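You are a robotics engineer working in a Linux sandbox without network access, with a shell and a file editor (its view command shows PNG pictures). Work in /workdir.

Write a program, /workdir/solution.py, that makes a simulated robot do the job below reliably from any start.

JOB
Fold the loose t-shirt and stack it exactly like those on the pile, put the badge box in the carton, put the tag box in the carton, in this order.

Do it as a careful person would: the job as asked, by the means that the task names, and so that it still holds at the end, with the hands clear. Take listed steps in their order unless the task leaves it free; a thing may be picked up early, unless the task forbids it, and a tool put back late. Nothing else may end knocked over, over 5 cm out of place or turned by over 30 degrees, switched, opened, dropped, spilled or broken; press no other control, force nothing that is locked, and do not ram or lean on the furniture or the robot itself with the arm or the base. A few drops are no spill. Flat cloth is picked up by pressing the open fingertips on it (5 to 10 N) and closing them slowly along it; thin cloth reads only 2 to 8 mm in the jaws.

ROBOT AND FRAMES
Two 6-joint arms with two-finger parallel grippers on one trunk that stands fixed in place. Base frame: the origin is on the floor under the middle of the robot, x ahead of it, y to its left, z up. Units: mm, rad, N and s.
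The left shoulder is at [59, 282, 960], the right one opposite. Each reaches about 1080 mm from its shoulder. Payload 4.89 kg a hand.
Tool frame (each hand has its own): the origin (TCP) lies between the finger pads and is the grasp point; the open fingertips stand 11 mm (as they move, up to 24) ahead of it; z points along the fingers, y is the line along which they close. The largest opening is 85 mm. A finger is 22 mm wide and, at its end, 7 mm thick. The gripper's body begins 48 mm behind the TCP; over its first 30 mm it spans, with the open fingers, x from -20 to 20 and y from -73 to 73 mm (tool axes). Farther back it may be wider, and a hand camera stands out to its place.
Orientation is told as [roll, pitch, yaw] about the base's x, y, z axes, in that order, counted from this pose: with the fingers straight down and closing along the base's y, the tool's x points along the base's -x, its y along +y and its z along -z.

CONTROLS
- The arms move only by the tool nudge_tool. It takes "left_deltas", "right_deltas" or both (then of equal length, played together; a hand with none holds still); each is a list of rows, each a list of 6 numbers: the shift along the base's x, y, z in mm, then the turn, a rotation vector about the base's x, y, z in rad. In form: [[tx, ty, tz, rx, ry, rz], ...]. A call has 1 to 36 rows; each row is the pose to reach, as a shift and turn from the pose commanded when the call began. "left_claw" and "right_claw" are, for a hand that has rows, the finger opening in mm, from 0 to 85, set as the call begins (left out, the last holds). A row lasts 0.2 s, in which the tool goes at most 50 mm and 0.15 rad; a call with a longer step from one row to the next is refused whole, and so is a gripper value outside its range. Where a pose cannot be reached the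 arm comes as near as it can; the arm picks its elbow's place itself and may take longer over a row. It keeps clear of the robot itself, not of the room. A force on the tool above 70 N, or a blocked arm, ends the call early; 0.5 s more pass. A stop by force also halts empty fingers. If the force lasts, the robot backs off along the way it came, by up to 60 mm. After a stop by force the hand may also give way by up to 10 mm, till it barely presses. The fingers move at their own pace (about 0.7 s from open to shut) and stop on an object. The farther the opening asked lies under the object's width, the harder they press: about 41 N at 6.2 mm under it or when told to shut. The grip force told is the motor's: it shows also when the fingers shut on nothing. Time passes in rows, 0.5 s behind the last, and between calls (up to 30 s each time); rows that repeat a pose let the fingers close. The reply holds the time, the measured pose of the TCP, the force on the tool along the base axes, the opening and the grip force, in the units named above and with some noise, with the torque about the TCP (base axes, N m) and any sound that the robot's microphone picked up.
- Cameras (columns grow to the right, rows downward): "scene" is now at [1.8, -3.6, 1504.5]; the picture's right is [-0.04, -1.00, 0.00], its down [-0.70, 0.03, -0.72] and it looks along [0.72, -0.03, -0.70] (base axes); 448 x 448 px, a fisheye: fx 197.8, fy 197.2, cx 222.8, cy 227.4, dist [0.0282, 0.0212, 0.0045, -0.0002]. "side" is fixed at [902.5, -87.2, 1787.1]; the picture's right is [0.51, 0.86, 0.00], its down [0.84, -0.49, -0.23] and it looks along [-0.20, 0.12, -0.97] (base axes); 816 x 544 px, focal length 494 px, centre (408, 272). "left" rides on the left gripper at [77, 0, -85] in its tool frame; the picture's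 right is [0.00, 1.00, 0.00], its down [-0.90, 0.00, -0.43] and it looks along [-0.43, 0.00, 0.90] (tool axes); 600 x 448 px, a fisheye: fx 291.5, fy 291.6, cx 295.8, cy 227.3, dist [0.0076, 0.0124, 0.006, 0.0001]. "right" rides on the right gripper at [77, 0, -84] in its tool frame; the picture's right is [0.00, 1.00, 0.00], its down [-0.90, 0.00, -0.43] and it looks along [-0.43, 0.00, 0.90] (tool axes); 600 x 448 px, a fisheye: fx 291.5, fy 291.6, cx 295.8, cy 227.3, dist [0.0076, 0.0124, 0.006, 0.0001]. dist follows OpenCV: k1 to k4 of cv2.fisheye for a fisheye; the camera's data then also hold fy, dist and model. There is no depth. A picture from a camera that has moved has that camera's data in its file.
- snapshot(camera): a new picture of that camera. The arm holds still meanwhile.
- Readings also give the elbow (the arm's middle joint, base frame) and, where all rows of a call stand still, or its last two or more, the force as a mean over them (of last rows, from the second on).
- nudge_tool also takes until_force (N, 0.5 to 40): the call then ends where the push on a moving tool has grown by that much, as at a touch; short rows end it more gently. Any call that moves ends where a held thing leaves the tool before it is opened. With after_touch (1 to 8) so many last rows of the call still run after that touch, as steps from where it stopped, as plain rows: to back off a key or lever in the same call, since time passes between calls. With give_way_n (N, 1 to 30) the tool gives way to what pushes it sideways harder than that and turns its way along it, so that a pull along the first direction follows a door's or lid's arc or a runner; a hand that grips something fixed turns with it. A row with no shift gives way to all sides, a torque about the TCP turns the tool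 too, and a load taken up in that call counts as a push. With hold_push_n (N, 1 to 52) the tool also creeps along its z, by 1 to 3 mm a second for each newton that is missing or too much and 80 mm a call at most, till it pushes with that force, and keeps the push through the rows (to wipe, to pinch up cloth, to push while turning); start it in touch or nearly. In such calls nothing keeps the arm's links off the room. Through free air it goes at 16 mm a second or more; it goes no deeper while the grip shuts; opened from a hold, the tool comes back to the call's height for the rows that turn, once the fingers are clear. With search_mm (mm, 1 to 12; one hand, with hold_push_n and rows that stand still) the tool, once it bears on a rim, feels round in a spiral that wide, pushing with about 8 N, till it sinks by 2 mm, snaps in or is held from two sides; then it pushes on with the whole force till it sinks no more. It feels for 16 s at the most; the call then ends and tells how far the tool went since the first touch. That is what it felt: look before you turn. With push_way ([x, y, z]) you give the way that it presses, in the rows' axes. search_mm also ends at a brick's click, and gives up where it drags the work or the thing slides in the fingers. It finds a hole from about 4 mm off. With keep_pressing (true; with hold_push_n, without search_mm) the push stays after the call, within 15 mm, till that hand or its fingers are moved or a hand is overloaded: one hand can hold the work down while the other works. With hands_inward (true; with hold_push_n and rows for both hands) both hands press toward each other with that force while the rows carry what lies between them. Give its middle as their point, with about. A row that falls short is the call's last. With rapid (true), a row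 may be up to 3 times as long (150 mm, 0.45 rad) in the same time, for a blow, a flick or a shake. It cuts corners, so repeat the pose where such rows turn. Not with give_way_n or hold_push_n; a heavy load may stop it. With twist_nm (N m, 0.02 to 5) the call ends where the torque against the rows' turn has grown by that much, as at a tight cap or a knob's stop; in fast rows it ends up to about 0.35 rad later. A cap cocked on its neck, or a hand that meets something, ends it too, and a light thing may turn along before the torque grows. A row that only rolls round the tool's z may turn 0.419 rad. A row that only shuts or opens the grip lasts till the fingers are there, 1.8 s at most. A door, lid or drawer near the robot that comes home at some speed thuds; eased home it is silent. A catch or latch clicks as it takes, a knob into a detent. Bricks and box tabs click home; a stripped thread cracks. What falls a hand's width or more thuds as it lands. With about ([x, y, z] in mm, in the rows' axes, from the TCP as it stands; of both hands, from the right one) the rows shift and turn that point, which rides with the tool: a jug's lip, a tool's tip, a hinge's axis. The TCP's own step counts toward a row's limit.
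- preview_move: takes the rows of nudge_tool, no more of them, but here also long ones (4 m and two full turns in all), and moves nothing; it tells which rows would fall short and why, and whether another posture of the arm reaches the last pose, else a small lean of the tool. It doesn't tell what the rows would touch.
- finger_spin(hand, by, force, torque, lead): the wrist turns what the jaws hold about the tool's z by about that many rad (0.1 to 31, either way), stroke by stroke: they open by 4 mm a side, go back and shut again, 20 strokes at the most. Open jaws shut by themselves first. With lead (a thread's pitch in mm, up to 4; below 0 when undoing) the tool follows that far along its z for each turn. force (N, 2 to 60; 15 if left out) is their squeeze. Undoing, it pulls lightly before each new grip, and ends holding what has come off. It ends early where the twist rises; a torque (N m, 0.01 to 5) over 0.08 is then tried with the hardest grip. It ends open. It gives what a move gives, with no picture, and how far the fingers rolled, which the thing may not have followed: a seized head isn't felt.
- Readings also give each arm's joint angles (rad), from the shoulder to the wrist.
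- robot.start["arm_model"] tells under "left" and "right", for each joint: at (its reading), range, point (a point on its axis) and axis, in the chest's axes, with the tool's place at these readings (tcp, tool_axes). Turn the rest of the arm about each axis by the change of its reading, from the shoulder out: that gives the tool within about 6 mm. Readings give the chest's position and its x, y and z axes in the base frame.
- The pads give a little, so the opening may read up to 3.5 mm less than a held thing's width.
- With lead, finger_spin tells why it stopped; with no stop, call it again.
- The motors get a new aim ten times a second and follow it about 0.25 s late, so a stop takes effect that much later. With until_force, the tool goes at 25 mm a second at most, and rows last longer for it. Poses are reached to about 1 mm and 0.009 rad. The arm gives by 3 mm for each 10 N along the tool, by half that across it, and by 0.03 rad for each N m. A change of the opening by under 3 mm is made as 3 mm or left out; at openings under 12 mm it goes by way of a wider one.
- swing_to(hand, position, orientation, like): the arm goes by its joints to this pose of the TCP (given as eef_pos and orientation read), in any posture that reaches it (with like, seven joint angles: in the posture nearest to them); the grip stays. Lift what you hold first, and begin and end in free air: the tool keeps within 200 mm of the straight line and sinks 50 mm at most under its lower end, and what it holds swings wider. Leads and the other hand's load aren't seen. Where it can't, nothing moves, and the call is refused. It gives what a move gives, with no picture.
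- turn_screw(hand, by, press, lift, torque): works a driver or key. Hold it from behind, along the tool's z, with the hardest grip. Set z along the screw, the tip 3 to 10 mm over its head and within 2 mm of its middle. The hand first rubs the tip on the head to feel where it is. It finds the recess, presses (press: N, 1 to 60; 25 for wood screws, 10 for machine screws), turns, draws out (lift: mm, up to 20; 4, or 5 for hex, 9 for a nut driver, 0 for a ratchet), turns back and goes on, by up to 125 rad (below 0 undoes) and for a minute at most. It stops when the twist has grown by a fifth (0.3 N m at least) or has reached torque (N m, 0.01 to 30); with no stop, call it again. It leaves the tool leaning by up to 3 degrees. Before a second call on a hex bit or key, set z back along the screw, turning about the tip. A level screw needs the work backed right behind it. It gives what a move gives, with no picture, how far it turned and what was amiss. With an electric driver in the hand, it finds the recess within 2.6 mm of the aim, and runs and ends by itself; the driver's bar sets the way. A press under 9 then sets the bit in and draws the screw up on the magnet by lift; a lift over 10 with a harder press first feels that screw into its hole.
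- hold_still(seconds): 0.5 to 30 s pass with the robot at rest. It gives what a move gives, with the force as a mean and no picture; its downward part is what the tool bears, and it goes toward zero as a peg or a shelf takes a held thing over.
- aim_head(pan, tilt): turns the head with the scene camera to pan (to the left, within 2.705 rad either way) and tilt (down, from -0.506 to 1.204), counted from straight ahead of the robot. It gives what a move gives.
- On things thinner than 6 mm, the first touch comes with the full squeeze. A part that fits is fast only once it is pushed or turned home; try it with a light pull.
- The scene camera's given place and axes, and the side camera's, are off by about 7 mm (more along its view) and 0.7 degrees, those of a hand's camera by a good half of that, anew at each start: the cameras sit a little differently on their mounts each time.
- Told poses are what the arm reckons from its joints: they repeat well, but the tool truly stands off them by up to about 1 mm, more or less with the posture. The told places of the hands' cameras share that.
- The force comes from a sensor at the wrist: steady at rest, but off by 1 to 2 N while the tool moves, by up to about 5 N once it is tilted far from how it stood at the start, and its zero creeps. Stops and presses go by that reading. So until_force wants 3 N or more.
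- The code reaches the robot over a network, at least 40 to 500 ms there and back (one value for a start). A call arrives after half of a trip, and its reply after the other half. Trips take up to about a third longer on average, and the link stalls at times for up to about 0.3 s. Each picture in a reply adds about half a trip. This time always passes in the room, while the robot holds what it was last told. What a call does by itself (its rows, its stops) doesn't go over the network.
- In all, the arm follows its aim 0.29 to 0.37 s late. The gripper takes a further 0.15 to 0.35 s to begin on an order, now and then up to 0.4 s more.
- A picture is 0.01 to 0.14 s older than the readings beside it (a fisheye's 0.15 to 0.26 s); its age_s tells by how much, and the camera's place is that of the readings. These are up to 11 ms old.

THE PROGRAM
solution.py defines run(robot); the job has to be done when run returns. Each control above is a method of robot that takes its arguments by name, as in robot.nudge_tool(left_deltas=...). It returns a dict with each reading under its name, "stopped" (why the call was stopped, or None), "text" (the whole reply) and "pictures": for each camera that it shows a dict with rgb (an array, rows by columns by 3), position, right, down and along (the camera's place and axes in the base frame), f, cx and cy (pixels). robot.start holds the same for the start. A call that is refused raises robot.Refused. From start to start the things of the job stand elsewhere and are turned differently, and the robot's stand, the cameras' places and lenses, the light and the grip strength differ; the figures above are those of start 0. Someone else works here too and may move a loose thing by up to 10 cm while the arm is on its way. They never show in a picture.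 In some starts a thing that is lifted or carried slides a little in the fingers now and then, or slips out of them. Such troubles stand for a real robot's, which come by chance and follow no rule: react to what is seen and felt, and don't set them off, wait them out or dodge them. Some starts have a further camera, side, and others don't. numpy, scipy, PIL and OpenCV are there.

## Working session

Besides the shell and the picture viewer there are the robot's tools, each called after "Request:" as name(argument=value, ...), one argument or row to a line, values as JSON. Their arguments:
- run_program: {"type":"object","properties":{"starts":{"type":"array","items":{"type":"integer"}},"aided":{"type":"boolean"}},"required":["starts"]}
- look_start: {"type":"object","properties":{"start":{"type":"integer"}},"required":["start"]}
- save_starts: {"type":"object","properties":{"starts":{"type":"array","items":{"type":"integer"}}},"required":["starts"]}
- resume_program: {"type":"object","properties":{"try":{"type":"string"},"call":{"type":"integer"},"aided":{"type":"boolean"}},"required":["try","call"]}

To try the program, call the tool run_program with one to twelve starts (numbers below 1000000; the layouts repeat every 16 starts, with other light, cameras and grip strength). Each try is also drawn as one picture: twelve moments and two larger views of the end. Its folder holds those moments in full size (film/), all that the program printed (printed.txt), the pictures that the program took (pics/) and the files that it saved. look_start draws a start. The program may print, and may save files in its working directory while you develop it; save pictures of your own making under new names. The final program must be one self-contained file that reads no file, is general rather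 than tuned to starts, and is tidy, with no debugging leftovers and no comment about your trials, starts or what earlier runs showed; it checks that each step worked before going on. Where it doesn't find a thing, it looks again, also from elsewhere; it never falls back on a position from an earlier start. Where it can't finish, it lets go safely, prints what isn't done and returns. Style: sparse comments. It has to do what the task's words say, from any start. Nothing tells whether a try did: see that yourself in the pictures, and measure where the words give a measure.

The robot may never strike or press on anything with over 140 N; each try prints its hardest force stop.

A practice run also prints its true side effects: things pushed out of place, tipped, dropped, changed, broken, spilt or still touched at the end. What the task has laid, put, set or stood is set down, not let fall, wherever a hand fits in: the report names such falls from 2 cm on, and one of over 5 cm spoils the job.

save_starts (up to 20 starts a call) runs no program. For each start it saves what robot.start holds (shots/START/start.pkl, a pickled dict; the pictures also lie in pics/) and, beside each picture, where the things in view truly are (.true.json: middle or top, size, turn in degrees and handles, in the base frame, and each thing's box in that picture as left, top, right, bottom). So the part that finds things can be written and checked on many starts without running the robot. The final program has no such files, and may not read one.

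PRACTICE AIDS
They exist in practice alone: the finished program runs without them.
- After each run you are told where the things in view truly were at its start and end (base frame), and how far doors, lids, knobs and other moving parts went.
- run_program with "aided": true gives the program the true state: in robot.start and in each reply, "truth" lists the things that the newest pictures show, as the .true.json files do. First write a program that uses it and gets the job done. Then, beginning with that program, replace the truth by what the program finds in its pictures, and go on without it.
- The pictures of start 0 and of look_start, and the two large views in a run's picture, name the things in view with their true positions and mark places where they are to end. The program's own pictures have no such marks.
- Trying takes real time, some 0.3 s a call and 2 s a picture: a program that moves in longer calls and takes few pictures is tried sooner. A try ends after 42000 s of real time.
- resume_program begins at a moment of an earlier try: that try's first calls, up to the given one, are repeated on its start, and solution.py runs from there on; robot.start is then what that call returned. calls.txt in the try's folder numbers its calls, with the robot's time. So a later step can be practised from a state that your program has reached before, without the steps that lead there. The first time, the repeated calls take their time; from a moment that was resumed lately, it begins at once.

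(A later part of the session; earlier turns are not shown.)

View /tmp/m.png

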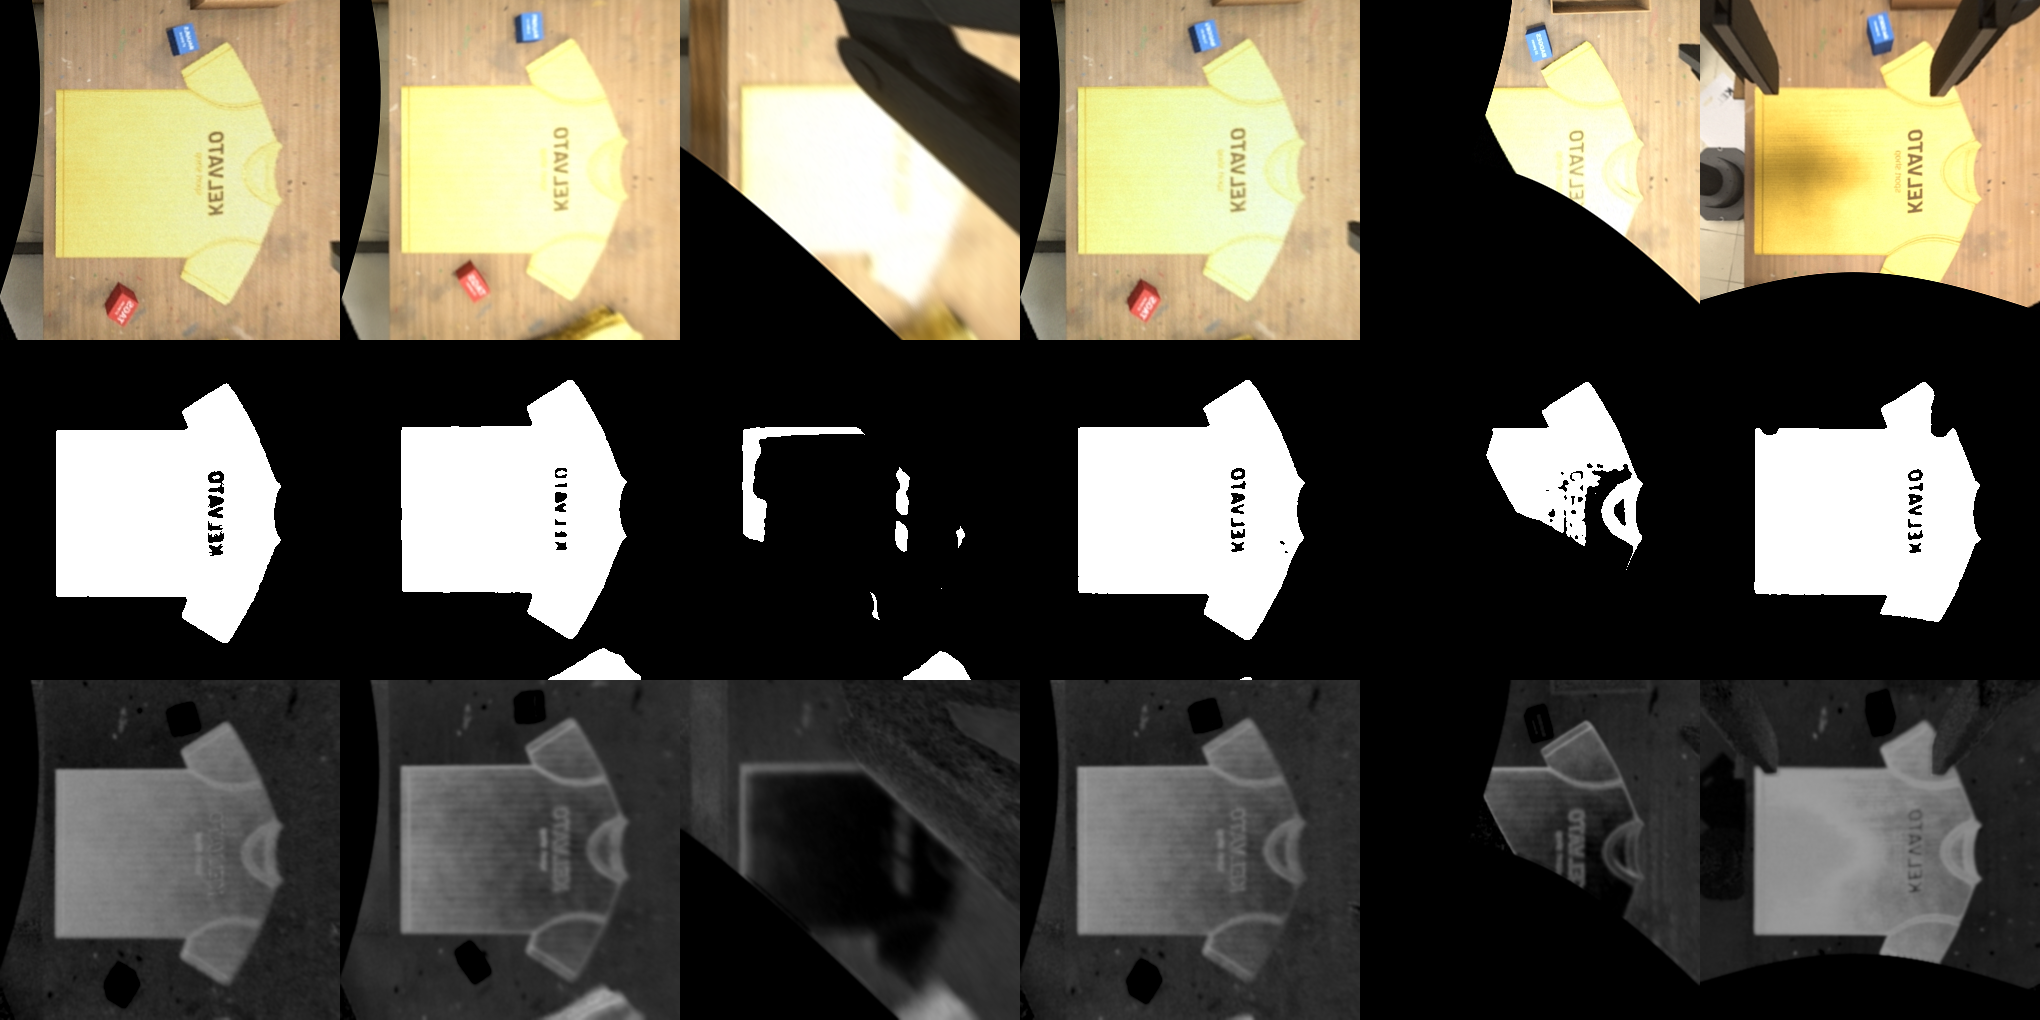

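```bash
cd /workdir && cat build.sh && wc -l src/*.py && cat src/a_head.py src/b_view.py
```

```text
#!/bin/bash
# build.sh [dev patches...]
cd /workdir; cat src/*.py > solution.py
for p in "$@"; do cat dev/$p.py >> solution.py; done
python -m py_compile solution.py
   69 src/a_head.py
  129 src/b_view.py
  200 src/c_find.py
   87 src/d_arms.py
  444 src/e_job.py
  929 total
"""Fold the loose t-shirt onto its pile, then put the badge box and the tag box in the carton."""
from itertools import chain, combinations, product

import cv2
import numpy as np
from scipy.ndimage import maximum_filter1d
from scipy.optimize import least_squares, minimize
from scipy.spatial.transform import Rotation as Rot

HANDS = ("left", "right")
UP = np.array([0.0, 0.0, 1.0])
DOWN = Rot.from_matrix(np.diag([-1.0, 1.0, -1.0]))
AREA = (450.0, 1350.0, -560.0, 760.0)
BOXES = {"badge box": "blue", "tag box": "red"}
BOX_SIZE = (52.0, 38.0, 26.0)
CARTON_SIZE = (170.0, 130.0, 45.0)
CARTON_WALL = 4.0
HAND_LENGTH, WRIST_LINK, FINGERTIP = 242.0, 100.0, 24.0
HOVER = 90.0
# Fold lines from the shirt's middle, at the shoulder and at the hem, as parts of its width.
LEFT_FOLD, RIGHT_FOLD = (0.263, 0.218), (0.278, 0.205)
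HALF_FOLD_BIAS, BEYOND, RIDGE, END_TILT, END_UP = 15.0, 45.0, 10.0, 50.0, 30.0
PINCH_FORCE, MIDDLE_OPENING, ALL_LAYERS = 9.0, 70.0, 6.0


class Trouble(Exception):
    pass


class Moved(Exception):
    pass


def heading(angle):
    a = np.radians(angle)
    return np.array([np.cos(a), np.sin(a), 0.0])


def rot(yaw=0.0, tilt=0.0, towards=0.0):
    """Fingers down, turned by yaw, then leant so that they point a little towards a heading (degrees)."""
    lean = Rot.from_rotvec(-np.radians(tilt) * heading(towards + 90))
    return lean * Rot.from_euler("z", yaw, degrees=True) * DOWN


def wrap(angle, period=360.0):
    return (angle + period / 2) % period - period / 2


class Block:
    """An upright cuboid: the middle of its foot, the heading of its length, and length, width, height."""

    def __init__(self, foot, angle, size):
        self.foot, self.angle, self.size = np.array(foot, float), float(angle), np.array(size, float)
        self.u, self.v = heading(angle), heading(angle + 90)

    def at(self, along=0.0, across=0.0, up=0.0):
        return self.foot + along * self.u + across * self.v + up * UP

    def local(self, points):
        return (points - self.foot) @ np.array([self.u, self.v, UP]).T

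    def corners(self):
        return np.array([self.at(*(self.size * k)) for k in product((-0.5, 0.5), (-0.5, 0.5), (0, 1))])

    def gap(self, points):
        beyond = np.abs(self.local(points) - self.size[2] / 2 * UP) - self.size / 2
        return np.linalg.norm(np.maximum(beyond, 0), axis=-1).min()


class View:
    """A hand camera's picture; mount corrects the camera's told place by a shift and a turn in its own axes."""

    def __init__(self, hand, picture, mounts):
        self.hand, self.picture, self.mounts = hand, picture, mounts
        self.rgb = np.asarray(picture["rgb"], np.uint8)
        self.told = np.array([picture[k] for k in ("right", "down", "along")], float)

    def pose(self, mount=None):
        m = self.mounts[self.hand] if mount is None else mount
        return self.picture["position"] + m[:3] @ self.told, Rot.from_rotvec(m[3:]).as_matrix() @ self.told

    def local(self, points):
        origin, axes = self.pose()
        return (points - origin) @ axes.T

    def pixels(self, points):
        q, p = self.local(points), self.picture
        r = np.hypot(q[..., 0], q[..., 1]) + 1e-9
        t = np.arctan2(r, q[..., 2])
        t = t * (1 + sum(k * t ** (2 * i + 2) for i, k in enumerate(p["dist"])))
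        return np.stack([p["cx"] + p["f"] * t * q[..., 0] / r, p["cy"] + p["fy"] * t * q[..., 1] / r], -1)

    def sample(self, points):
        uv = self.pixels(points).astype(np.float32)
        return cv2.remap(self.rgb, uv[..., 0], uv[..., 1], cv2.INTER_CUBIC)


class Plane:
    """A level grid of points: columns run along a heading, rows to the left of it."""

    def __init__(self, middle, length, width, pitch=1.0, angle=0.0):
        self.pitch, self.u, self.v = pitch, heading(angle), heading(angle + 90)
        self.origin = np.asarray(middle, float) - length / 2 * self.u - width / 2 * self.v
        self.points = self.place(np.dstack(np.meshgrid(np.arange(length / pitch), np.arange(width / pitch))))

    @classmethod
    def whole(cls, z, pitch):
        x0, x1, y0, y1 = AREA
        return cls([(x0 + x1) / 2, (y0 + y1) / 2, z], x1 - x0, y1 - y0, pitch)

    def place(self, cells):
        cells = np.asarray(cells, float) * self.pitch
        return self.origin + cells[..., :1] * self.u + cells[..., 1:] * self.v


def channels(rgb):
    return cv2.split(cv2.GaussianBlur(rgb.astype(np.float32), (0, 0), 1.0))


def yellowness(r, g, b):
    return (g - 0.4 * r - 0.6 * b) / (g + 20)


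def coloured(rgb, colour):
    r, g, b = channels(rgb)
    if colour == "blue":
        return (np.minimum(b - r, 1.5 * (b - g)) > 22).astype(np.uint8)
    if colour == "red":
        return (np.minimum(r + b - 2 * g, r - b) > 38).astype(np.uint8)
    tint, hue, warm = yellowness(r, g, b), (g - b) / np.maximum(r - b, 1), (r > b + 15) & (g > 40)
    if warm.sum() < 100:
        return np.zeros(r.shape, np.uint8)
    # Both are counted from the wood's values; overexposed cloth loses its tint but keeps its hue.
    faded = (hue > np.percentile(hue[warm], 20) + 0.27) & (g > 200) & (g > b + 25)
    return (faded | (tint > min(np.percentile(tint[warm], 20), 0.1) + 0.125)).astype(np.uint8)


def blobs(mask, clean=3):
    """Outlines of the mask's patches, largest first."""
    mask = cv2.morphologyEx(mask, cv2.MORPH_OPEN, np.ones((clean, clean), np.uint8))
    found = cv2.findContours(mask, cv2.RETR_EXTERNAL, cv2.CHAIN_APPROX_NONE)[0]
    return sorted((c[:, 0] for c in found), key=cv2.contourArea, reverse=True)


def filled(outline, shape):
    return cv2.fillPoly(np.zeros(shape[:2], np.uint8), [outline], 1)


def detail(rgb):
    grey = np.log(rgb.astype(np.float32).mean(2) + 8)
    return cv2.GaussianBlur(grey, (0, 0), 1.2) - cv2.GaussianBlur(grey, (0, 0), 6)


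def rough_height(views):
    """The height at which the pictures agree best on what the table looks like."""
    def agreement(z):
        points = Plane([850, 100, z], 500, 900, 3).points
        marks = [detail(view.sample(points)) for view in views]
        marks = [m / np.sqrt(cv2.GaussianBlur(m * m, (0, 0), 8) + 1e-5) for m in marks]
        return sum(np.mean(a * b) for a, b in combinations(marks, 2))
    return max(np.arange(620.0, 880.0, 4.0), key=agreement)


def calibrate(views, z):
    """Fits both cameras' mounts and the table's height to marks that several pictures show."""
    plane = Plane.whole(z, 1.25)
    flat = [np.clip(128 + 500 * detail(v.sample(plane.points)), 0, 255).astype(np.uint8) for v in views]
    pairs = []
    for i, j in combinations(range(len(views)), 2):
        steep = np.all([np.linalg.norm(plane.points - views[k].pose()[0], axis=2) < 620 for k in (i, j)], 0)
        a = cv2.goodFeaturesToTrack(flat[i], 250, 0.003, 14, mask=steep.astype(np.uint8), blockSize=9)
        if a is None:
            continue
        b = cv2.calcOpticalFlowPyrLK(flat[i], flat[j], a, None, winSize=(25, 25), maxLevel=2)[0]
        back = cv2.calcOpticalFlowPyrLK(flat[j], flat[i], b, None, winSize=(25, 25), maxLevel=2)[0]
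        good = (np.linalg.norm(back - a, axis=2) < 0.3) & (np.linalg.norm(b - a, axis=2) < 20)
        if good.sum() >= 8:
            pairs.append([(views[k], views[k].local(plane.place(c[good]))) for k, c in ((i, a), (j, b))])
    if len(pairs) < 4:
        return z
    scale = np.tile([4.0] * 3 + [0.007] * 3, 2)

    def hit(view, rays, p):
        origin, axes = view.pose((p[:12] * scale).reshape(2, 6)[HANDS.index(view.hand)])
        rays = rays @ axes
        return origin[:2] + rays[:, :2] * ((z + p[12] - origin[2]) / rays[:, 2:])

    def gaps(p):
        return np.concatenate([(hit(*a, p) - hit(*b, p)).ravel() for a, b in pairs])

    p = np.zeros(13)
    for soft in (4.0, 1.5, 0.7, 0.7):
        weight = np.repeat(1 / (1 + (gaps(p).reshape(-1, 2) ** 2).sum(1) / soft ** 2), 2)
        p = least_squares(lambda q: np.concatenate([gaps(q) * weight, 2 * q[:12]]), p).x
    views[0].mounts.update(zip(HANDS, (p[:12] * scale).reshape(2, 6)))
    return z + p[12]
```

```bash
cd /workdir && cat src/c_find.py
```

```text
def cloth_at(view, plane):
    """The filled patch of cloth in the middle of a plane."""
    mask = cv2.morphologyEx(coloured(view.sample(plane.points), "yellow"), cv2.MORPH_CLOSE, np.ones((7, 7), np.uint8))
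    middle = (mask.shape[1] / 2, mask.shape[0] / 2)
    for outline in blobs(mask, 5):
        if cv2.pointPolygonTest(outline, middle, False) >= 0:
            return filled(outline, mask.shape)
    return None


def square_up(view, middle, angle, reach, part):
    """Centres a frame on a piece of cloth by its two sides over a part of its length; gives it with the mask in it."""
    for _ in range(3):
        plane = Plane(middle, 2 * reach, 2 * reach, 1.0, angle)
        mask = cloth_at(view, plane)
        if mask is None:
            return None
        first, last = np.flatnonzero(mask[reach - 70:reach + 70].mean(0) > 0.1)[[0, -1]]
        columns = np.arange(*(first + np.array(part) * (last - first)).astype(int))
        left, right = mask[reach:, columns].argmin(0), mask[reach - 1::-1, columns].argmin(0)
        centre, along = (left - right - 1) / 2, columns - (first + last) / 2
        keep = np.ones(len(columns), bool)
        for _ in range(3):
            slope, offset = np.polyfit(along[keep], centre[keep], 1)
            miss = np.abs(centre - slope * along - offset)
            keep = miss <= max(1.0, np.percentile(miss, 75))
        middle, angle = plane.place([(first + last) / 2, reach + offset]), angle + np.degrees(np.arctan(slope))
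    return Block(middle, wrap(angle), [last - first, np.median(left + right), 0]), mask


def find_shirt(view, z):
    """The spread shirt: its body heading from hem to collar, half its span, and how far ahead its shoulders lie."""
    plane = Plane.whole(z, 4)
    outlines = blobs(coloured(view.sample(plane.points), "yellow"))
    if not outlines or cv2.contourArea(outlines[0]) * 16 < 80000:
        return None
    mask = filled(outlines[0], plane.points.shape)
    cells = np.argwhere(mask)[::5, ::-1]
    middle = cells.mean(0)

    def symmetry(angle):
        v = heading(angle + 90)[:2]
        c = np.rint(cells - 2 * np.outer((cells - middle) @ v, v)).astype(int)
        return mask[c[:, 1].clip(0, mask.shape[0] - 1), c[:, 0].clip(0, mask.shape[1] - 1)].mean()

    angle = max(range(-90, 90), key=symmetry)
    along, across = ((cells - middle) @ heading(angle + k)[:2] for k in (0, 90))
    if np.mean(along * across ** 2) < 0:
        angle += 180
    found = square_up(view, plane.place(middle), angle, 340, (0.05, 0.5))
    if found is None:
        return None
    body, mask = found
    both = mask[340:] & mask[339::-1]
    if 2 * both.sum() < 0.94 * mask.sum() or not 1.0 < body.size[0] / max(body.size[1], 1) < 1.8:
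        return None
    shoulder = np.flatnonzero(both[int(0.3 * body.size[1])])[-1] - 340
    return body, np.flatnonzero(both.any(1))[-1], shoulder


def spot_cloth(view, z, *apart_from):
    """The middle of the largest patch of folded cloth that lies apart from the known ones."""
    plane = Plane.whole(z, 4)
    for outline in blobs(coloured(view.sample(plane.points), "yellow")):
        middle = plane.place(cv2.minAreaRect(outline)[0])
        if 15000 < cv2.contourArea(outline) * 16 < 110000 and all(known.gap(middle) > 60 for known in apart_from):
            return middle
    return None


def cloth_moved(before, now):
    """Whether two pictures from one place differ in where they show cloth and where bare table."""
    tints = []
    for rgb in (before, now):
        r, g, b = channels(rgb)
        tints.append(np.where((r > 1.35 * b + 10) & (g < 220), yellowness(r, g, b), np.nan))
    changed = np.nan_to_num(np.abs(tints[1] - tints[0])) > 0.15
    return cv2.erode(changed.astype(np.uint8), np.ones((3, 3), np.uint8)).sum() > 30


def top_height(views, middle, table):
    """The height at which two pictures of a patch agree best."""
    def agreement(z):
        a, b = (detail(v.sample(Plane([*middle[:2], z], 120, 120).points)).ravel() for v in views)
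        return np.corrcoef(a, b)[0, 1]
    return max(np.arange(table + 4, table + 160), key=agreement)


def find_folded(view, middle, table, top):
    """A folded shirt or a pile of them, heading to the end where the collar dents the outline."""
    plane = Plane([*middle[:2], top - 8], 460, 460)
    mask = cloth_at(view, plane)
    if mask is None:
        return None
    centre, _, turn = cv2.minAreaRect(cv2.findNonZero(mask))
    cells = np.argwhere(mask)[:, ::-1] - centre

    def dent(angle):
        along, across = cells @ heading(angle)[:2], np.abs(cells @ heading(angle + 90)[:2])
        return np.ptp(along) + 3 * (along[across < 65].max() - along[across < 20].max())

    found = square_up(view, plane.place(centre), max(turn + np.arange(0, 360, 90), key=dent), 230, (0.12, 0.85))
    if found is None or found[1][[0, -1]].any() or found[1][:, [0, -1]].any():
        return None
    block = found[0]
    return Block([*block.foot[:2], table], block.angle, [*block.size[:2], top - table])


def box_outlines(view, colour, z):
    """Whole outlines of box-sized patches of a colour, cast on the plane at z."""
    coarse, out = Plane.whole(z, 3), []
    for outline in blobs(coloured(view.sample(coarse.points), colour))[:3]:
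        plane = Plane(coarse.place(outline.mean(0)), 200, 200, 0.7)
        fine = [c for c in blobs(coloured(view.sample(plane.points), colour), 5) if cv2.contourArea(c) > 120]
        if fine:
            near = [c for c in fine if np.linalg.norm(c.mean(0) - fine[0].mean(0)) < 60]
            hull = cv2.convexHull(np.vstack(near))[:, 0]
            if 700 < cv2.contourArea(hull) * 0.49 < 14000:
                out.append(plane.place(hull))
    return out


def fit_box(view, outline, floor):
    """Fits the box, standing on any of its faces, to an outline; gives it with the misfit in mm."""
    rays = np.array([heading(a) for a in range(0, 360, 10)]).T
    seen, eye, fits = (outline @ rays).max(0), view.pose()[0], []
    for k, angle in product(range(3), (0, 45, 90, 135)):
        def block(p):
            return Block([p[0], p[1], floor], p[2], np.roll(BOX_SIZE, k))

        def misfit(p):
            corners = block(p).corners()
            cast = eye + (corners - eye) * ((outline[0, 2] - eye[2]) / (corners[:, 2:] - eye[2]))
            return (cast @ rays).max(0) - p[3] - seen

        p = least_squares(lambda q: np.append(misfit(q), q[3] - 1), [*outline.mean(0)[:2], angle, 1], loss="soft_l1").x
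        fits.append((block(p), np.abs(misfit(p)).mean() + 0.3 * abs(p[3] - 1) + 0.7 * (k > 0)))
    return min(fits, key=lambda fit: fit[1])


def find_box(view, colour, floor):
    fits = [fit_box(view, outline, floor) for outline in box_outlines(view, colour, floor + 13)]
    return min((fit for fit in fits if fit[1] < 2.5), key=lambda fit: fit[1], default=(None,))[0]


def cardboard(rgb):
    """The brightness of what is brown; other places are left out."""
    r, g, b = cv2.split(rgb.astype(np.float32))
    brown = (r > 1.1 * b + 4) & (r + b - 2 * g < 32) & (g - 0.4 * r - 0.6 * b < 36)
    return np.where(brown, np.log((r + g + b) / 3 + 8), np.float32("nan"))


def rim(on, inside, outside):
    return np.nan_to_num(np.clip(on - inside, -0.2, 0.2)) + np.nan_to_num(np.clip(on - outside, -0.1, 0.1))


def rim_contrast(view, carton, grown=0.0, shown_only=False):
    """For each side of the carton, how much brighter its rim is than the wall inside and the ground outside."""
    t, half = np.linspace(-0.9, 0.9, 40)[:, None], carton.size[:2] / 2
    sides = [(carton.u, half[0], carton.v * half[1]), (carton.v, half[1], carton.u * half[0])]
    lines = [[carton.at(up=carton.size[2]) + sign * (far + grown + k) * out + t * span for k in (-1.5, -6.5, 4)]
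             for out, far, span in sides for sign in (1, -1)]
    on, inner, outer = cardboard(view.sample(np.reshape(lines, (12, 40, 3)))).reshape(4, 3, 40).swapaxes(0, 1)
    shown = np.isfinite(on + inner) | (not shown_only)
    return (rim(on, inner, outer) * shown).sum(1) / np.maximum(shown.sum(1), 12)


def carton_stays(view, carton):
    """Whether an end and a side of the rim, as far as they are not hidden, still show in their place."""
    contrast = np.max([rim_contrast(view, carton, grown, True) for grown in range(-5, 6)], 0)
    return min(contrast[:2].max(), contrast[2:].max()) > 0.12


def find_carton(view, table):
    """Searches for the carton by the bright rectangle of its rim."""
    whole = Plane.whole(table + CARTON_SIZE[2], 2)
    grey = cardboard(cv2.GaussianBlur(view.sample(whole.points), (0, 0), 0.6))
    size, guesses = int(np.hypot(*grey.shape)), []
    halves = np.rint((np.array(CARTON_SIZE[:2]) - 3) / 4).astype(int)
    for angle in range(0, 180, 3):
        turn = cv2.getRotationMatrix2D((grey.shape[1] / 2, grey.shape[0] / 2), angle, 1)
        turn[:, 2] += (size - grey.shape[1]) / 2, (size - grey.shape[0]) / 2
        g, score = cv2.warpAffine(grey, turn, (size, size), borderValue=np.nan), 0
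        for (axis, half, window), sign in product(((1, halves[0], (1, 55)), (0, halves[1], (73, 1))), (1, -1)):
            side = cv2.blur(rim(g, np.roll(g, 3 * sign, axis), np.roll(g, -3 * sign, axis)), window)
            score = score + np.roll(np.minimum(side, 0.15), -sign * half, axis)
        row, col = np.unravel_index(score.argmax(), score.shape)
        guesses.append((score[row, col], *whole.place(cv2.invertAffineTransform(turn) @ [col, row, 1])[:2], angle))

    def block(p):
        return Block([p[0], p[1], table], wrap(p[2], 180), CARTON_SIZE)

    fits = [minimize(lambda p: -rim_contrast(view, block(p)).sum(), start, method="Nelder-Mead",
                     options={"initial_simplex": np.vstack([start, start + 2 * np.eye(3)]), "xatol": 0.2})
            for start in np.array(sorted(guesses)[-4:])[:, 1:]]
    carton = block(min(fits, key=lambda fit: fit.fun).x)
    contrast = np.sort(rim_contrast(view, carton))
    return carton if contrast.sum() > 0.45 and contrast[1] > 0.06 else None
```

```bash
cd /workdir && cat src/d_arms.py
```

```text
class Arms:
    """Moves the hands to poses in the base frame; a pose is a position and a rotation."""

    def __init__(self, robot):
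        self.robot, self.last = robot, robot.start
        self.model = robot.start["arm_model"]
        self.chest = np.array(robot.start["chest position"], float)
        self.aim = {hand: self.pose(hand) for hand in HANDS}

    def pose(self, hand):
        return np.array(self.last[hand + "_eef_pos"], float), Rot.from_euler("xyz", self.last[hand + "_orientation"]) * DOWN

    def opening(self, hand):
        return self.last[hand + "_opening"]

    def squeezes(self, hand):
        return self.last[hand + "_gripper_force"] > 3

    def reaches(self, hand, position, turn, margin=12.0):
        joints, axis = np.array(self.model[hand]["point"]), np.array(self.model[hand]["axis"][1])
        span = sum(np.linalg.norm(np.cross(link, axis)) for link in (joints[3] - joints[1], joints[4] - joints[3]))
        fingers = turn.apply(UP)
        wrist = position - HAND_LENGTH * fingers - self.chest - joints[0]
        aside = np.arcsin(min(1.0, abs((joints[5] - joints[0]) @ axis) / np.hypot(*wrist[:2])))
        normal = heading(np.degrees(np.arctan2(wrist[1], wrist[0]) + (aside if hand == "left" else -aside)) + 90)
        link = np.cross(fingers, normal)
        wrist = wrist - WRIST_LINK * link / np.linalg.norm(link)
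        return span - np.linalg.norm(np.cross(wrist, normal)) > margin

    def least_tilt(self, hand, position, yaw, towards, least=0):
        for tilt in range(least, 62, 2):
            if self.reaches(hand, position, rot(yaw, tilt, towards)):
                return tilt
        raise Trouble(f"{np.round(position)} is out of the {hand} hand's reach")

    def play(self, rows, claws=None, pressing=False, **options):
        """One call; tells whether it ran to its end."""
        for hand, poses in rows.items():
            p0, r0 = self.aim[hand]
            options[hand + "_deltas"] = [[*(p - p0).tolist(), *(r * r0.inv()).as_rotvec().tolist()] for p, r in poses]
            if hand in (claws or {}):
                options[hand + "_claw"] = float(claws[hand])
        self.last = self.robot.nudge_tool(**options)
        arrived = not self.last["stopped"]
        for hand, poses in rows.items():
            miss = np.linalg.norm(self.pose(hand)[0] - poses[-1][0])
            lost_aim = self.last["stopped"] or "hold_push_n" in options or (miss > 2 and not pressing)
            self.aim[hand] = self.pose(hand) if lost_aim else poses[-1]
            arrived = arrived and miss < 18
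        return arrived

    def follow(self, ways, step=45.0, rest=0, **options):
        """Leads hands together through their poses; a rotation of None keeps the one before."""
        rows = {hand: [self.aim[hand]] for hand in ways}
        for goals in zip(*ways.values()):
            legs = []
            for row, (p, r) in zip(rows.values(), goals):
                p0, r0 = row[-1]
                legs.append((row, p0, r0, p - p0, np.zeros(3) if r is None else (r * r0.inv()).as_rotvec()))
            count = max(max(np.linalg.norm(leg[3]) / step, np.linalg.norm(leg[4]) / 0.14, 0.5) for leg in legs)
            for row, p0, r0, shift, turn in legs:
                row += [(p0 + t * shift, Rot.from_rotvec(t * turn) * r0) for t in np.linspace(0, 1, int(np.ceil(count)) + 1)[1:]]
        rows = {hand: row[1:] + row[-1:] * rest for hand, row in rows.items()}
        total = len(next(iter(rows.values())))
        return all(self.play({hand: row[i:i + 36] for hand, row in rows.items()}, **options) for i in range(0, total, 36))

    def move(self, ways, **options):
        if not self.follow(ways, **options):
            raise Trouble(f"a move ended early ({self.last['stopped'] or 'out of reach'})")

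    def shifted(self, hand, shift):
        return self.aim[hand][0] + shift, None

    def touch_down(self, hand, depth, force=4.0):
        """Lowers a hand till it meets something, by depth at the most."""
        self.follow({hand: [self.shifted(hand, -depth * UP)]}, step=5, until_force=force)
        return bool(self.last["stopped"])

    def set_claws(self, claws, rows=1, **options):
        self.play({hand: [self.aim[hand]] * rows for hand in claws}, claws, pressing=True, **options)

    def rise(self, z, hands=HANDS):
        for hand in hands:
            if self.aim[hand][0][2] < z - 5:
                self.follow({hand: [self.shifted(hand, (z - self.aim[hand][0][2]) * UP)]})
```

```bash
cd /workdir && head -c 28000 src/e_job.py
```

```text
class Bench:
    """The hands, their cameras and what is known of the table."""

    LOOKOUTS = ({"left": ([700, 230, 1130], rot(0, 15)), "right": ([700, -60, 1130], rot(0, 15))},
                {"left": ([830, 500, 1060], rot(0, 5)), "right": ([830, -270, 1050], rot(0, 5))},
                {"left": ([800, 300, 1060], rot(-90)), "right": ([800, -100, 1060], rot(90))})
    PARKS = {"left": ([620, 480, 1050], rot()), "right": ([620, -380, 1050], rot())}

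    def __init__(self, robot):
        self.robot, self.arms = robot, Arms(robot)
        self.mounts = {hand: np.zeros(6) for hand in HANDS}
        self.table, self.things, self.views, self.scene = None, {}, [], None

    def look(self, hand):
        return View(hand, self.robot.snapshot(camera=hand)["pictures"][hand], self.mounts)

    def overview(self):
        return np.asarray(self.robot.snapshot(camera="scene")["pictures"]["scene"]["rgb"], np.uint8)

    def look_down(self, hand, point, height, yaw):
        """Looks at a point from about straight above."""
        position = np.array([*point[:2], self.table + height]) + 35 * heading(yaw)
        turn = rot(yaw, self.arms.least_tilt(hand, position, yaw, 0), 0)
        self.arms.move({hand: [(position, turn)]}, rest=2)
        return self.look(hand)

    def clear(self):
        self.arms.rise(900 if self.table is None else self.table + 170)

    def park(self, *hands):
        self.arms.rise(self.table + 170, hands)
        self.arms.move({hand: [self.PARKS[hand]] for hand in hands}, claws=dict.fromkeys(hands, 85))

    def survey(self):
        self.clear()
        for poses in self.LOOKOUTS:
            self.arms.move({hand: [pose] for hand, pose in poses.items()}, claws=dict.fromkeys(HANDS, 85), rest=2)
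            yield from (self.look(hand) for hand in HANDS)

    def search(self, name, finder, views=()):
        """Tries the given views, then looks over the whole table."""
        for view in chain(views, self.survey()):
            found = finder(view)
            if found is not None:
                return found
        raise Trouble(f"the {name} was not found")

    def watchful(self, step, *arguments):
        """Runs a step, and begins it anew with fresh pictures if cloth was moved before the fingers came down."""
        for _ in range(2):
            self.scene = self.overview()
            try:
                return step(self, *arguments)
            except Moved:
                self.views = list(self.survey())
        self.scene = None
        return step(self, *arguments)


def pinch(bench, grips, opening, thickness=1.5, aside=0.0):
    """Presses open fingertips on the cloth and shuts them along it, anew and aside if they hold too little.

    Gives the height of each touch."""
    arms = bench.arms
    for attempt, (least, shift) in enumerate(((thickness, 0), (thickness, aside), (1.5, aside), (1.5, 0))):
        arms.move({hand: [(p + shift + up * UP, r) for up in (85, 38)] for hand, (p, r) in grips.items()},
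                  claws=dict.fromkeys(grips, opening))
        if attempt == 0 and bench.scene is not None and cloth_moved(bench.scene, bench.overview()):
            raise Moved
        touched = [arms.touch_down(hand, 40) for hand in grips]
        heights = {hand: arms.pose(hand)[0][2] for hand in grips}
        if all(touched):
            arms.set_claws(dict.fromkeys(grips, 0), rows=2, hold_push_n=PINCH_FORCE)
            if all(least < arms.opening(hand) < 15 for hand in grips):
                return heights
            arms.set_claws(dict.fromkeys(grips, opening), hold_push_n=PINCH_FORCE)
    raise Trouble("the fingers did not get hold of the cloth")


def check_hold(arms, *hands):
    if any(arms.opening(hand) < 1.5 for hand in hands):
        raise Trouble("the shirt slipped from the fingers")


def measure_shirt(bench):
    """What find_shirt gives, as the mean of the first two pictures that agree."""
    earlier = []
    for view in chain(bench.views[:2], bench.survey()):
        found = find_shirt(view, bench.table)
        if found is None:
            continue
        body, span, shoulder = found
        figures = np.array([*body.foot, body.angle, *body.size, span, shoulder])
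        for other in earlier:
            if np.abs(figures - other).max() < 9:
                mean = (figures + other) / 2
                return Block(mean[:3], mean[3], mean[4:7]), mean[7], mean[8]
        earlier.append(figures)
    raise Trouble("the loose t-shirt was not found")


def fold_sides(bench):
    """Lifts the shirt by one fold line and lays it down in a Z, so that both sides end up beneath its front."""
    arms = bench.arms
    body, span, shoulder = measure_shirt(bench)
    along = np.array([shoulder - 25, 25 - body.size[0] / 2])
    line, crease = np.array([LEFT_FOLD, RIGHT_FOLD]) * body.size[1]
    hang, turn, flap = line[0] + span + np.array([20, 5]), line + crease + 25, body.size[1] / 2 - crease
    low = arms.least_tilt("left", body.at(along[0], line[0], 85), body.angle, body.angle, 24)

    def ways(*stations, back=4):
        """Stations give, for both hands or each, the offset from the shirt's middle and the height, then the left's lean."""
        return {hand: [(body.at(along[k] - back, np.resize(across, 2)[k], np.resize(up, 2)[k]),
                        rot(body.angle, (low + lean, 8)[k], body.angle)) for across, up, lean in stations]
                for k, hand in enumerate(HANDS)}

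    heights = pinch(bench, {hand: way[0] for hand, way in ways((line, 0, 0), back=0).items()}, 40)
    bench.table = body.foot[2] = heights["right"] - FINGERTIP - 2
    arms.move(ways((line, 100, 4), (line, hang, 18), (1.1 * flap - crease, turn + flap, 18),
                   (10 - crease, turn + 5, 18), (-crease, turn, 18)), step=28)
    check_hold(arms, *HANDS)
    arms.move(ways(((line - crease) / 2 + 6, turn / 2 + 21, 10), (line, 36, 2)), step=20)
    arms.move(ways((line, 36, 2), (line, 36, 2), (line + 23, 48, 2), (line + 33, 100, 2)),
              step=15, claws=dict.fromkeys(HANDS, 20))
    arms.move({"left": [(body.at(-30, 12, 255), rot(body.angle - 90))], "right": [Bench.PARKS["right"]]},
              claws=dict.fromkeys(HANDS, 85))
    return body


def measure_strip(bench, body):
    """The shirt with its sides folded under, seen from above; checks that it has a strip's shape."""
    middle = body.at(0, 12)
    for shift in (-30, 20, -80):
        bench.arms.move({"left": [(middle + shift * body.u + 255 * UP, rot(body.angle - 90))]}, rest=2)
        view = bench.look("left")
        spotted = spot_cloth(view, bench.table + 6)
        found = None if spotted is None else square_up(view, spotted, body.angle, 300, (0.1, 0.8))
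        if found and 0.4 < found[0].size[1] / body.size[1] < 0.62 and abs(found[0].size[0] - body.size[0]) < 60:
            return Block([*found[0].foot[:2], bench.table], found[0].angle, found[0].size)
    raise Trouble("the sides did not fold under")


def measure_pile(bench, middle):
    """Looks twice from above, for the height and the outline, and again if the pile was not in the middle."""
    for _ in range(3):
        views = [bench.look_down("left", middle + [back, 0, 0], 290, -90) for back in (-130, 0)]
        pile = find_folded(views[1], middle, bench.table, top_height(views, middle, bench.table))
        if pile is None or np.linalg.norm((pile.foot - middle)[:2]) < 35:
            return pile
        middle = pile.foot
    return None


def locate_pile(bench, strip):
    for views in (bench.views, ()):
        pile = measure_pile(bench, bench.search("pile", lambda view: spot_cloth(view, bench.table + 25, strip), views))
        if pile is not None and abs(pile.angle) < 60:
            return pile
        bench.park("left")
    raise Trouble("the pile's outline is unclear or turned out of reach")


def stack(bench, body):
    """Pinches up the middle of the strip, so that it hangs in half, and lays it on the pile with the collar on top."""
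    arms = bench.arms
    bench.park("right")
    strip = measure_strip(bench, body)
    pile = locate_pile(bench, strip)
    grip = strip.at(-HALF_FOLD_BIAS), rot(strip.angle - 90)
    hang, top, yaw = strip.size[0] / 2 + HALF_FOLD_BIAS + 14, pile.size[2] + 10, pile.angle - 90
    starts = [pile.at(pile.size[0] / 2 + beyond, 4, top + hang) for beyond in np.linspace(BEYOND, 12, 8)]
    first = next((p for p in starts if arms.reaches("left", p, rot(yaw, 44, pile.angle))), starts[-1])
    last = pile.at(RIDGE - pile.size[0] / 2, -5, top + END_UP)
    tilt = arms.least_tilt("left", first, yaw, pile.angle)
    arms.move({"left": [(grip[0] + 200 * UP, grip[1])]})
    pinch(bench, {"left": grip}, MIDDLE_OPENING, ALL_LAYERS, 6 * strip.v)
    arms.move({"left": [(grip[0] + (top + hang + 5) * UP, None)]}, step=30, rest=1)
    arms.move({"left": [(first, rot(yaw, tilt, pile.angle))]}, step=35, rest=2)
    check_hold(arms, "left")
    first = first - 22 * UP - 6 * pile.u
    arms.move({"left": [(first + f * (last - first), rot(yaw, tilt + (END_TILT - tilt) * f ** 2, pile.angle))
                        for f in np.linspace(0, 1, 17)]}, step=40)
    away = (0, 0), (0, 0), (-30, 15), (-50, 70), (-50, 150)
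    arms.move({"left": [(last + back * pile.u + up * UP, None) for back, up in away]}, step=20, claws={"left": 25})
    return pile


def is_square(bench, pile):
    """Checks that the shirt lies on the pile; tells whether their edges agree."""
    bench.arms.set_claws({"left": 85})
    new = measure_pile(bench, pile.foot) or measure_pile(bench, pile.foot + [-20, -20, 0])
    if new is None or new.size[2] < pile.size[2] + 10:
        raise Trouble("the shirt does not lie on the pile")
    bench.things["pile"] = Block(new.foot, new.angle, new.size + 10)
    edges = np.abs(pile.local(new.foot)[:2]) + np.abs(new.size - pile.size)[:2] / 2
    return edges.max() < 25 and abs(wrap(new.angle - pile.angle)) < 12


def hand_hull(position, turn, opening):
    """Points on the fingers, the gripper's body and the camera."""
    half = opening / 2
    profile = [*np.linspace([half + 7, 20], [half + 12, -8], 4), *np.linspace([half + 22, -22], [73, -50], 3), [73, -78]]
    points = [(x, side * y, z) for y, z in profile for x in (-13, 0, 13) for side in (-1, 1)]
    return position + turn.apply(points + list(product((55, 77, 99), (-22, 0, 22), (-65,))))


def walls(carton):
    length, width, height = carton.size
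    ends = [Block(carton.at(s * (length - CARTON_WALL) / 2), carton.angle, [CARTON_WALL, width, height]) for s in (-1, 1)]
    return ends + [Block(carton.at(0, s * (width - CARTON_WALL) / 2), carton.angle, [length, CARTON_WALL, height])
                   for s in (-1, 1)]


def inside(box, carton):
    return np.all(np.abs(carton.local(box.corners())[:, :2]) < carton.size[:2] / 2 + 4)


class Grip:
    """A hold on a box from above, across its width, leant about the line along which the fingers close."""

    def __init__(self, hand, box, quarter, tilt):
        self.hand, self.tilt, self.kind = hand, tilt, (hand, quarter, tilt)
        self.yaw = wrap(box.angle + 90 * quarter)
        self.size = box.size[[1, 0, 2]] if quarter % 2 else box.size
        self.offset = np.array([0.0, 0.0, max(FINGERTIP + 5, box.size[2] - 4)])

    def pose(self, foot, yaw, up=0.0):
        return Block(foot, yaw, self.size).at(*self.offset) + up * UP, rot(yaw, self.tilt, yaw)


class Packer:
    """Puts boxes in the carton; what only the left hand reaches is first brought to a free spot for the right."""

    def __init__(self, bench, relay):
        self.bench, self.arms, self.things, self.relay = bench, bench.arms, bench.things, relay
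        self.carton, self.doubts, self.failed = None, 0, set()

    def others(self, name):
        return [block for other, block in self.things.items() if other != name]

    def room(self, name, grip, foot, yaw, extra):
        """The clearance of the hand at a place; None where the arm does not get there."""
        poses = [grip.pose(foot, yaw, up) for up in (0, HOVER)]
        if abs(yaw) > 130 or not all(self.arms.reaches(grip.hand, *pose) for pose in poses):
            return None
        points = hand_hull(*poses[0], grip.size[1] + extra)
        return min(block.gap(points) for block in walls(self.carton) + self.others(name))

    def gaps(self, grip, foot, yaw, blocks):
        corners = Block(foot, yaw, grip.size).corners()
        points = (corners[:, None] + corners[None]).reshape(-1, 3) / 2
        return [block.gap(points) for block in blocks]

    def slot(self, name, grip):
        """The best place in the carton for this hold: merit, foot and yaw. The first box leaves the near end free."""
        carton, options = self.carton, []
        taken = [box for box in self.others(name) if inside(box, carton)]
        taken = taken or [Block(carton.at(-50), carton.angle, [70, carton.size[1], 20])]
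        for along, across, quarter in product(range(-54, 55, 6), (0, -15, 15), (0, -1, 1)):
            foot, yaw = carton.at(along, across, CARTON_WALL), carton.angle + 90 * quarter
            room = self.room(name, grip, foot, yaw, 16)
            if room is not None:
                room = min(room + 4, 22, *self.gaps(grip, foot, yaw, walls(carton) + taken))
                if room > 6:
                    options.append((room - 0.05 * abs(across) - 0.03 * abs(yaw), foot, yaw))
        return max(options, key=lambda option: option[0], default=None)

    def spot(self, name, grip):
        """A place on the bare table from where the right hand can take the box."""
        for yaw, shift in product((0, -45, 45, -90, 90), (0, 70, -70)):
            foot = self.relay + [0, shift, 0]
            if min(self.room(name, grip, foot, yaw, 24) or 0, *self.gaps(grip, foot, yaw, self.others(name))) > 20:
                return 20.0, foot, yaw
        return None

    def choose(self, name, box):
        """The hold with the most room round it, and whether it takes the box all the way to the carton."""
        plans = [("right", self.slot), ("left", self.spot), ("right", self.spot)]
        for hand, target in plans if box.foot[1] < 180 else plans[1:2]:
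            options = []
            for quarter, tilt in product(range(4), (0, 12, 24, 34)):
                grip = Grip(hand, box, quarter, tilt)
                room = None if grip.kind in self.failed else self.room(name, grip, box.foot, grip.yaw, 24)
                place = target(name, grip) if room is not None and room > 2 else None
                if place:
                    options.append((min(room, 20) + place[0] - 0.15 * tilt - 0.03 * abs(grip.yaw), grip))
            if options:
                return max(options, key=lambda option: option[0])[1], target == self.slot
        raise Trouble(f"the {name} or the carton is out of reach")

    def locate(self, name, views=()):
        self.things[name] = self.bench.search(name, lambda view: find_box(view, BOXES[name], self.bench.table), views)
        return self.things[name]

    def locate_carton(self):
        """Looks at the carton from above, noting the boxes in sight; gives that view."""
        bench, views = self.bench, self.bench.views[3:]
        for _ in range(5):
            if self.carton is None:
                self.carton, views = bench.search("carton", lambda view: find_carton(view, bench.table), views), ()
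            bench.park("left")
            bench.arms.rise(bench.table + 170, ["right"])
            view = bench.look_down("right", self.carton.foot, 220, 0)
            before, self.carton = self.carton, find_carton(view, bench.table)
            if self.carton is not None and np.linalg.norm(self.carton.foot - before.foot) < 20:
                boxes = {name: find_box(view, colour, bench.table) for name, colour in BOXES.items()}
                self.things.update({name: box for name, box in boxes.items() if box is not None})
                return view
        raise Trouble("the carton was not found")

    def take(self, name, grip):
        """Comes down on the box, looking again on the way, and grips it lightly; False if it is not there."""
        arms, hand, box = self.arms, grip.hand, self.things[name]
        arms.rise(grip.pose(box.foot, grip.yaw, HOVER)[0][2] - 20, [hand])
        for up in (HOVER, box.size[2] + 8):
            if not arms.follow({hand: [grip.pose(box.foot, grip.yaw, up)]}, claws={hand: min(85, grip.size[1] + 24)}, rest=2):
                self.failed.add(grip.kind)
                return False
            seen = find_box(self.bench.look(hand), BOXES[name], self.bench.table)
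            if seen is None:
                return False
            turned = wrap(seen.angle - box.angle, 180)
            moved = np.linalg.norm(seen.foot - box.foot) > 15 or abs(turned) > 15 or seen.size[2] != box.size[2]
            self.things[name] = box = seen
            if moved:
                return False
            grip.yaw += turned
        arms.move({hand: [grip.pose(box.foot, grip.yaw, up)]})
        if arms.touch_down(hand, up):
            return False
        for under in (4, 7):
            arms.set_claws({hand: grip.size[1] - under}, rows=2)
            if arms.squeezes(hand):
                return abs(arms.opening(hand) - grip.size[1]) < 7
        return False

    def carry(self, name, grip, foot, yaw):
        """Carries the box low, rising only over what is in the way; gives its last height, or None if it did not get there."""
        solids, table = [self.carton] + self.others(name), self.bench.table

        def height(place, angle):
            return next((up for up in range(20, 200, 5) if min(
                *(block.gap(hand_hull(*grip.pose(place, angle, up), grip.size[1])) for block in solids),
                *self.gaps(grip, place + up * UP, angle, solids)) > 14), 200)

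        places = np.linspace([*self.things[name].foot[:2], table], [*foot[:2], table], 13)
        angles = np.linspace(grip.yaw, yaw, 13)
        ups = maximum_filter1d(list(map(height, places, angles)), 5)
        way = list(map(grip.pose, places, angles, ups))
        arrived = self.arms.follow({grip.hand: way}, step=30, rest=2)
        self.things[name], grip.yaw = Block(places[-1], yaw, grip.size), yaw
        return ups[-1] if arrived and self.arms.squeezes(grip.hand) else None

    def set_down(self, name, grip, place):
        """Carries the box to a place and lowers it till it stands; False, and still held or lost, if that fails."""
        if place is None:
            return False
        _, foot, yaw = place
        up = self.carry(name, grip, foot, yaw)
        if up is None:
            return False
        top = self.arms.aim[grip.hand][0][2]
        self.arms.touch_down(grip.hand, up + 8, 3.5)
        if self.arms.pose(grip.hand)[0][2] < grip.pose(foot, yaw, 16)[0][2]:
            return True
        self.arms.rise(top, [grip.hand])
        return False

    def over_carton(self, name, grip):
        """Brings the box over the carton's middle and looks whether the carton has stayed and how the box sits."""
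        up = self.carry(name, grip, self.carton.foot, self.slot(name, grip)[2])
        if up is None:
            return False
        view, held = self.bench.look(grip.hand), self.things[name]
        box = find_box(view, BOXES[name], self.bench.table + up)
        if box is not None and abs(held.local(box.foot)[0]) > 5:
            grip.offset[0] -= held.local(box.foot)[0]
        return self.doubts >= 2 or carton_stays(view, self.carton)

    def bring(self, name, grip, to_carton):
        """Sets the held box down in the carton, or else on the table, unless it slips out first."""
        if to_carton:
            if self.over_carton(name, grip) and self.set_down(name, grip, self.slot(name, grip)):
                return
            self.doubts += self.arms.squeezes(grip.hand)
        for _ in range(2):
            if not self.arms.squeezes(grip.hand) or self.set_down(name, grip, self.spot(name, grip)):
                return
        raise Trouble(f"no way was found to set the {name} down")

    def let_go(self, grip):
        arms, hand = self.arms, grip.hand
        arms.set_claws({hand: min(85, max(arms.opening(hand), grip.size[1]) + 16)}, rows=2)
        arms.rise(self.bench.table + HOVER + 30, [hand])
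        arms.set_claws({hand: 85})

    def pack(self, name):
        """Works on a box till a look from above shows it in the carton."""
        views, self.doubts, self.failed = [self.locate_carton()], 0, set()
        for _ in range(12):
            box = self.locate(name, views)
            if inside(box, self.carton):
                return
            grip, to_carton = self.choose(name, box)
            self.bench.park(HANDS[grip.hand == "left"])
            taken = self.take(name, grip)
            if taken:
                self.bring(name, grip, to_carton)
            self.let_go(grip)
            views = [self.bench.look(grip.hand)]
            if taken and to_carton:
                views.insert(0, self.locate_carton())
        raise Trouble(f"the {name} could not be put in the carton")


def let_go_safely(bench):
    """Sets down whatever is still held, opens the fingers and lifts the hands clear."""
    arms = bench.arms
    holding = [hand for hand in HANDS if arms.squeezes(hand) and arms.opening(hand) > 1.5]
    if holding:
        depth = max(5, min(arms.pose(hand)[0][2] for hand in holding) - bench.table - FINGERTIP)
        arms.follow({hand: [arms.shifted(hand, -depth * UP)] for hand in holding}, step=5, until_force=4.0)
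    arms.set_claws({hand: min(85, arms.opening(hand) + 20) for hand in HANDS}, rows=2)
    bench.clear()


def run(robot):
    bench = Bench(robot)
    steps = ["fold and stack the t-shirt"] + [f"put the {name} in the carton" for name in BOXES]
    try:
        bench.views = views = list(bench.survey())
        bench.table = calibrate(views, calibrate(views, rough_height(views[:4])))
        body = bench.watchful(fold_sides)
        if not is_square(bench, bench.watchful(stack, body)):
            print("not done: the folded shirt lies on the pile, but not square with it")
        steps.pop(0)
        packer = Packer(bench, body.at(-110, -50))
        for name in BOXES:
            packer.pack(name)
            steps.pop(0)
        bench.park(*HANDS)
    except (Trouble, robot.Refused) as trouble:
        print(f"stopped: {trouble}; not done: {', '.join(steps) or 'parking the hands'}")
        let_go_safely(bench)
```

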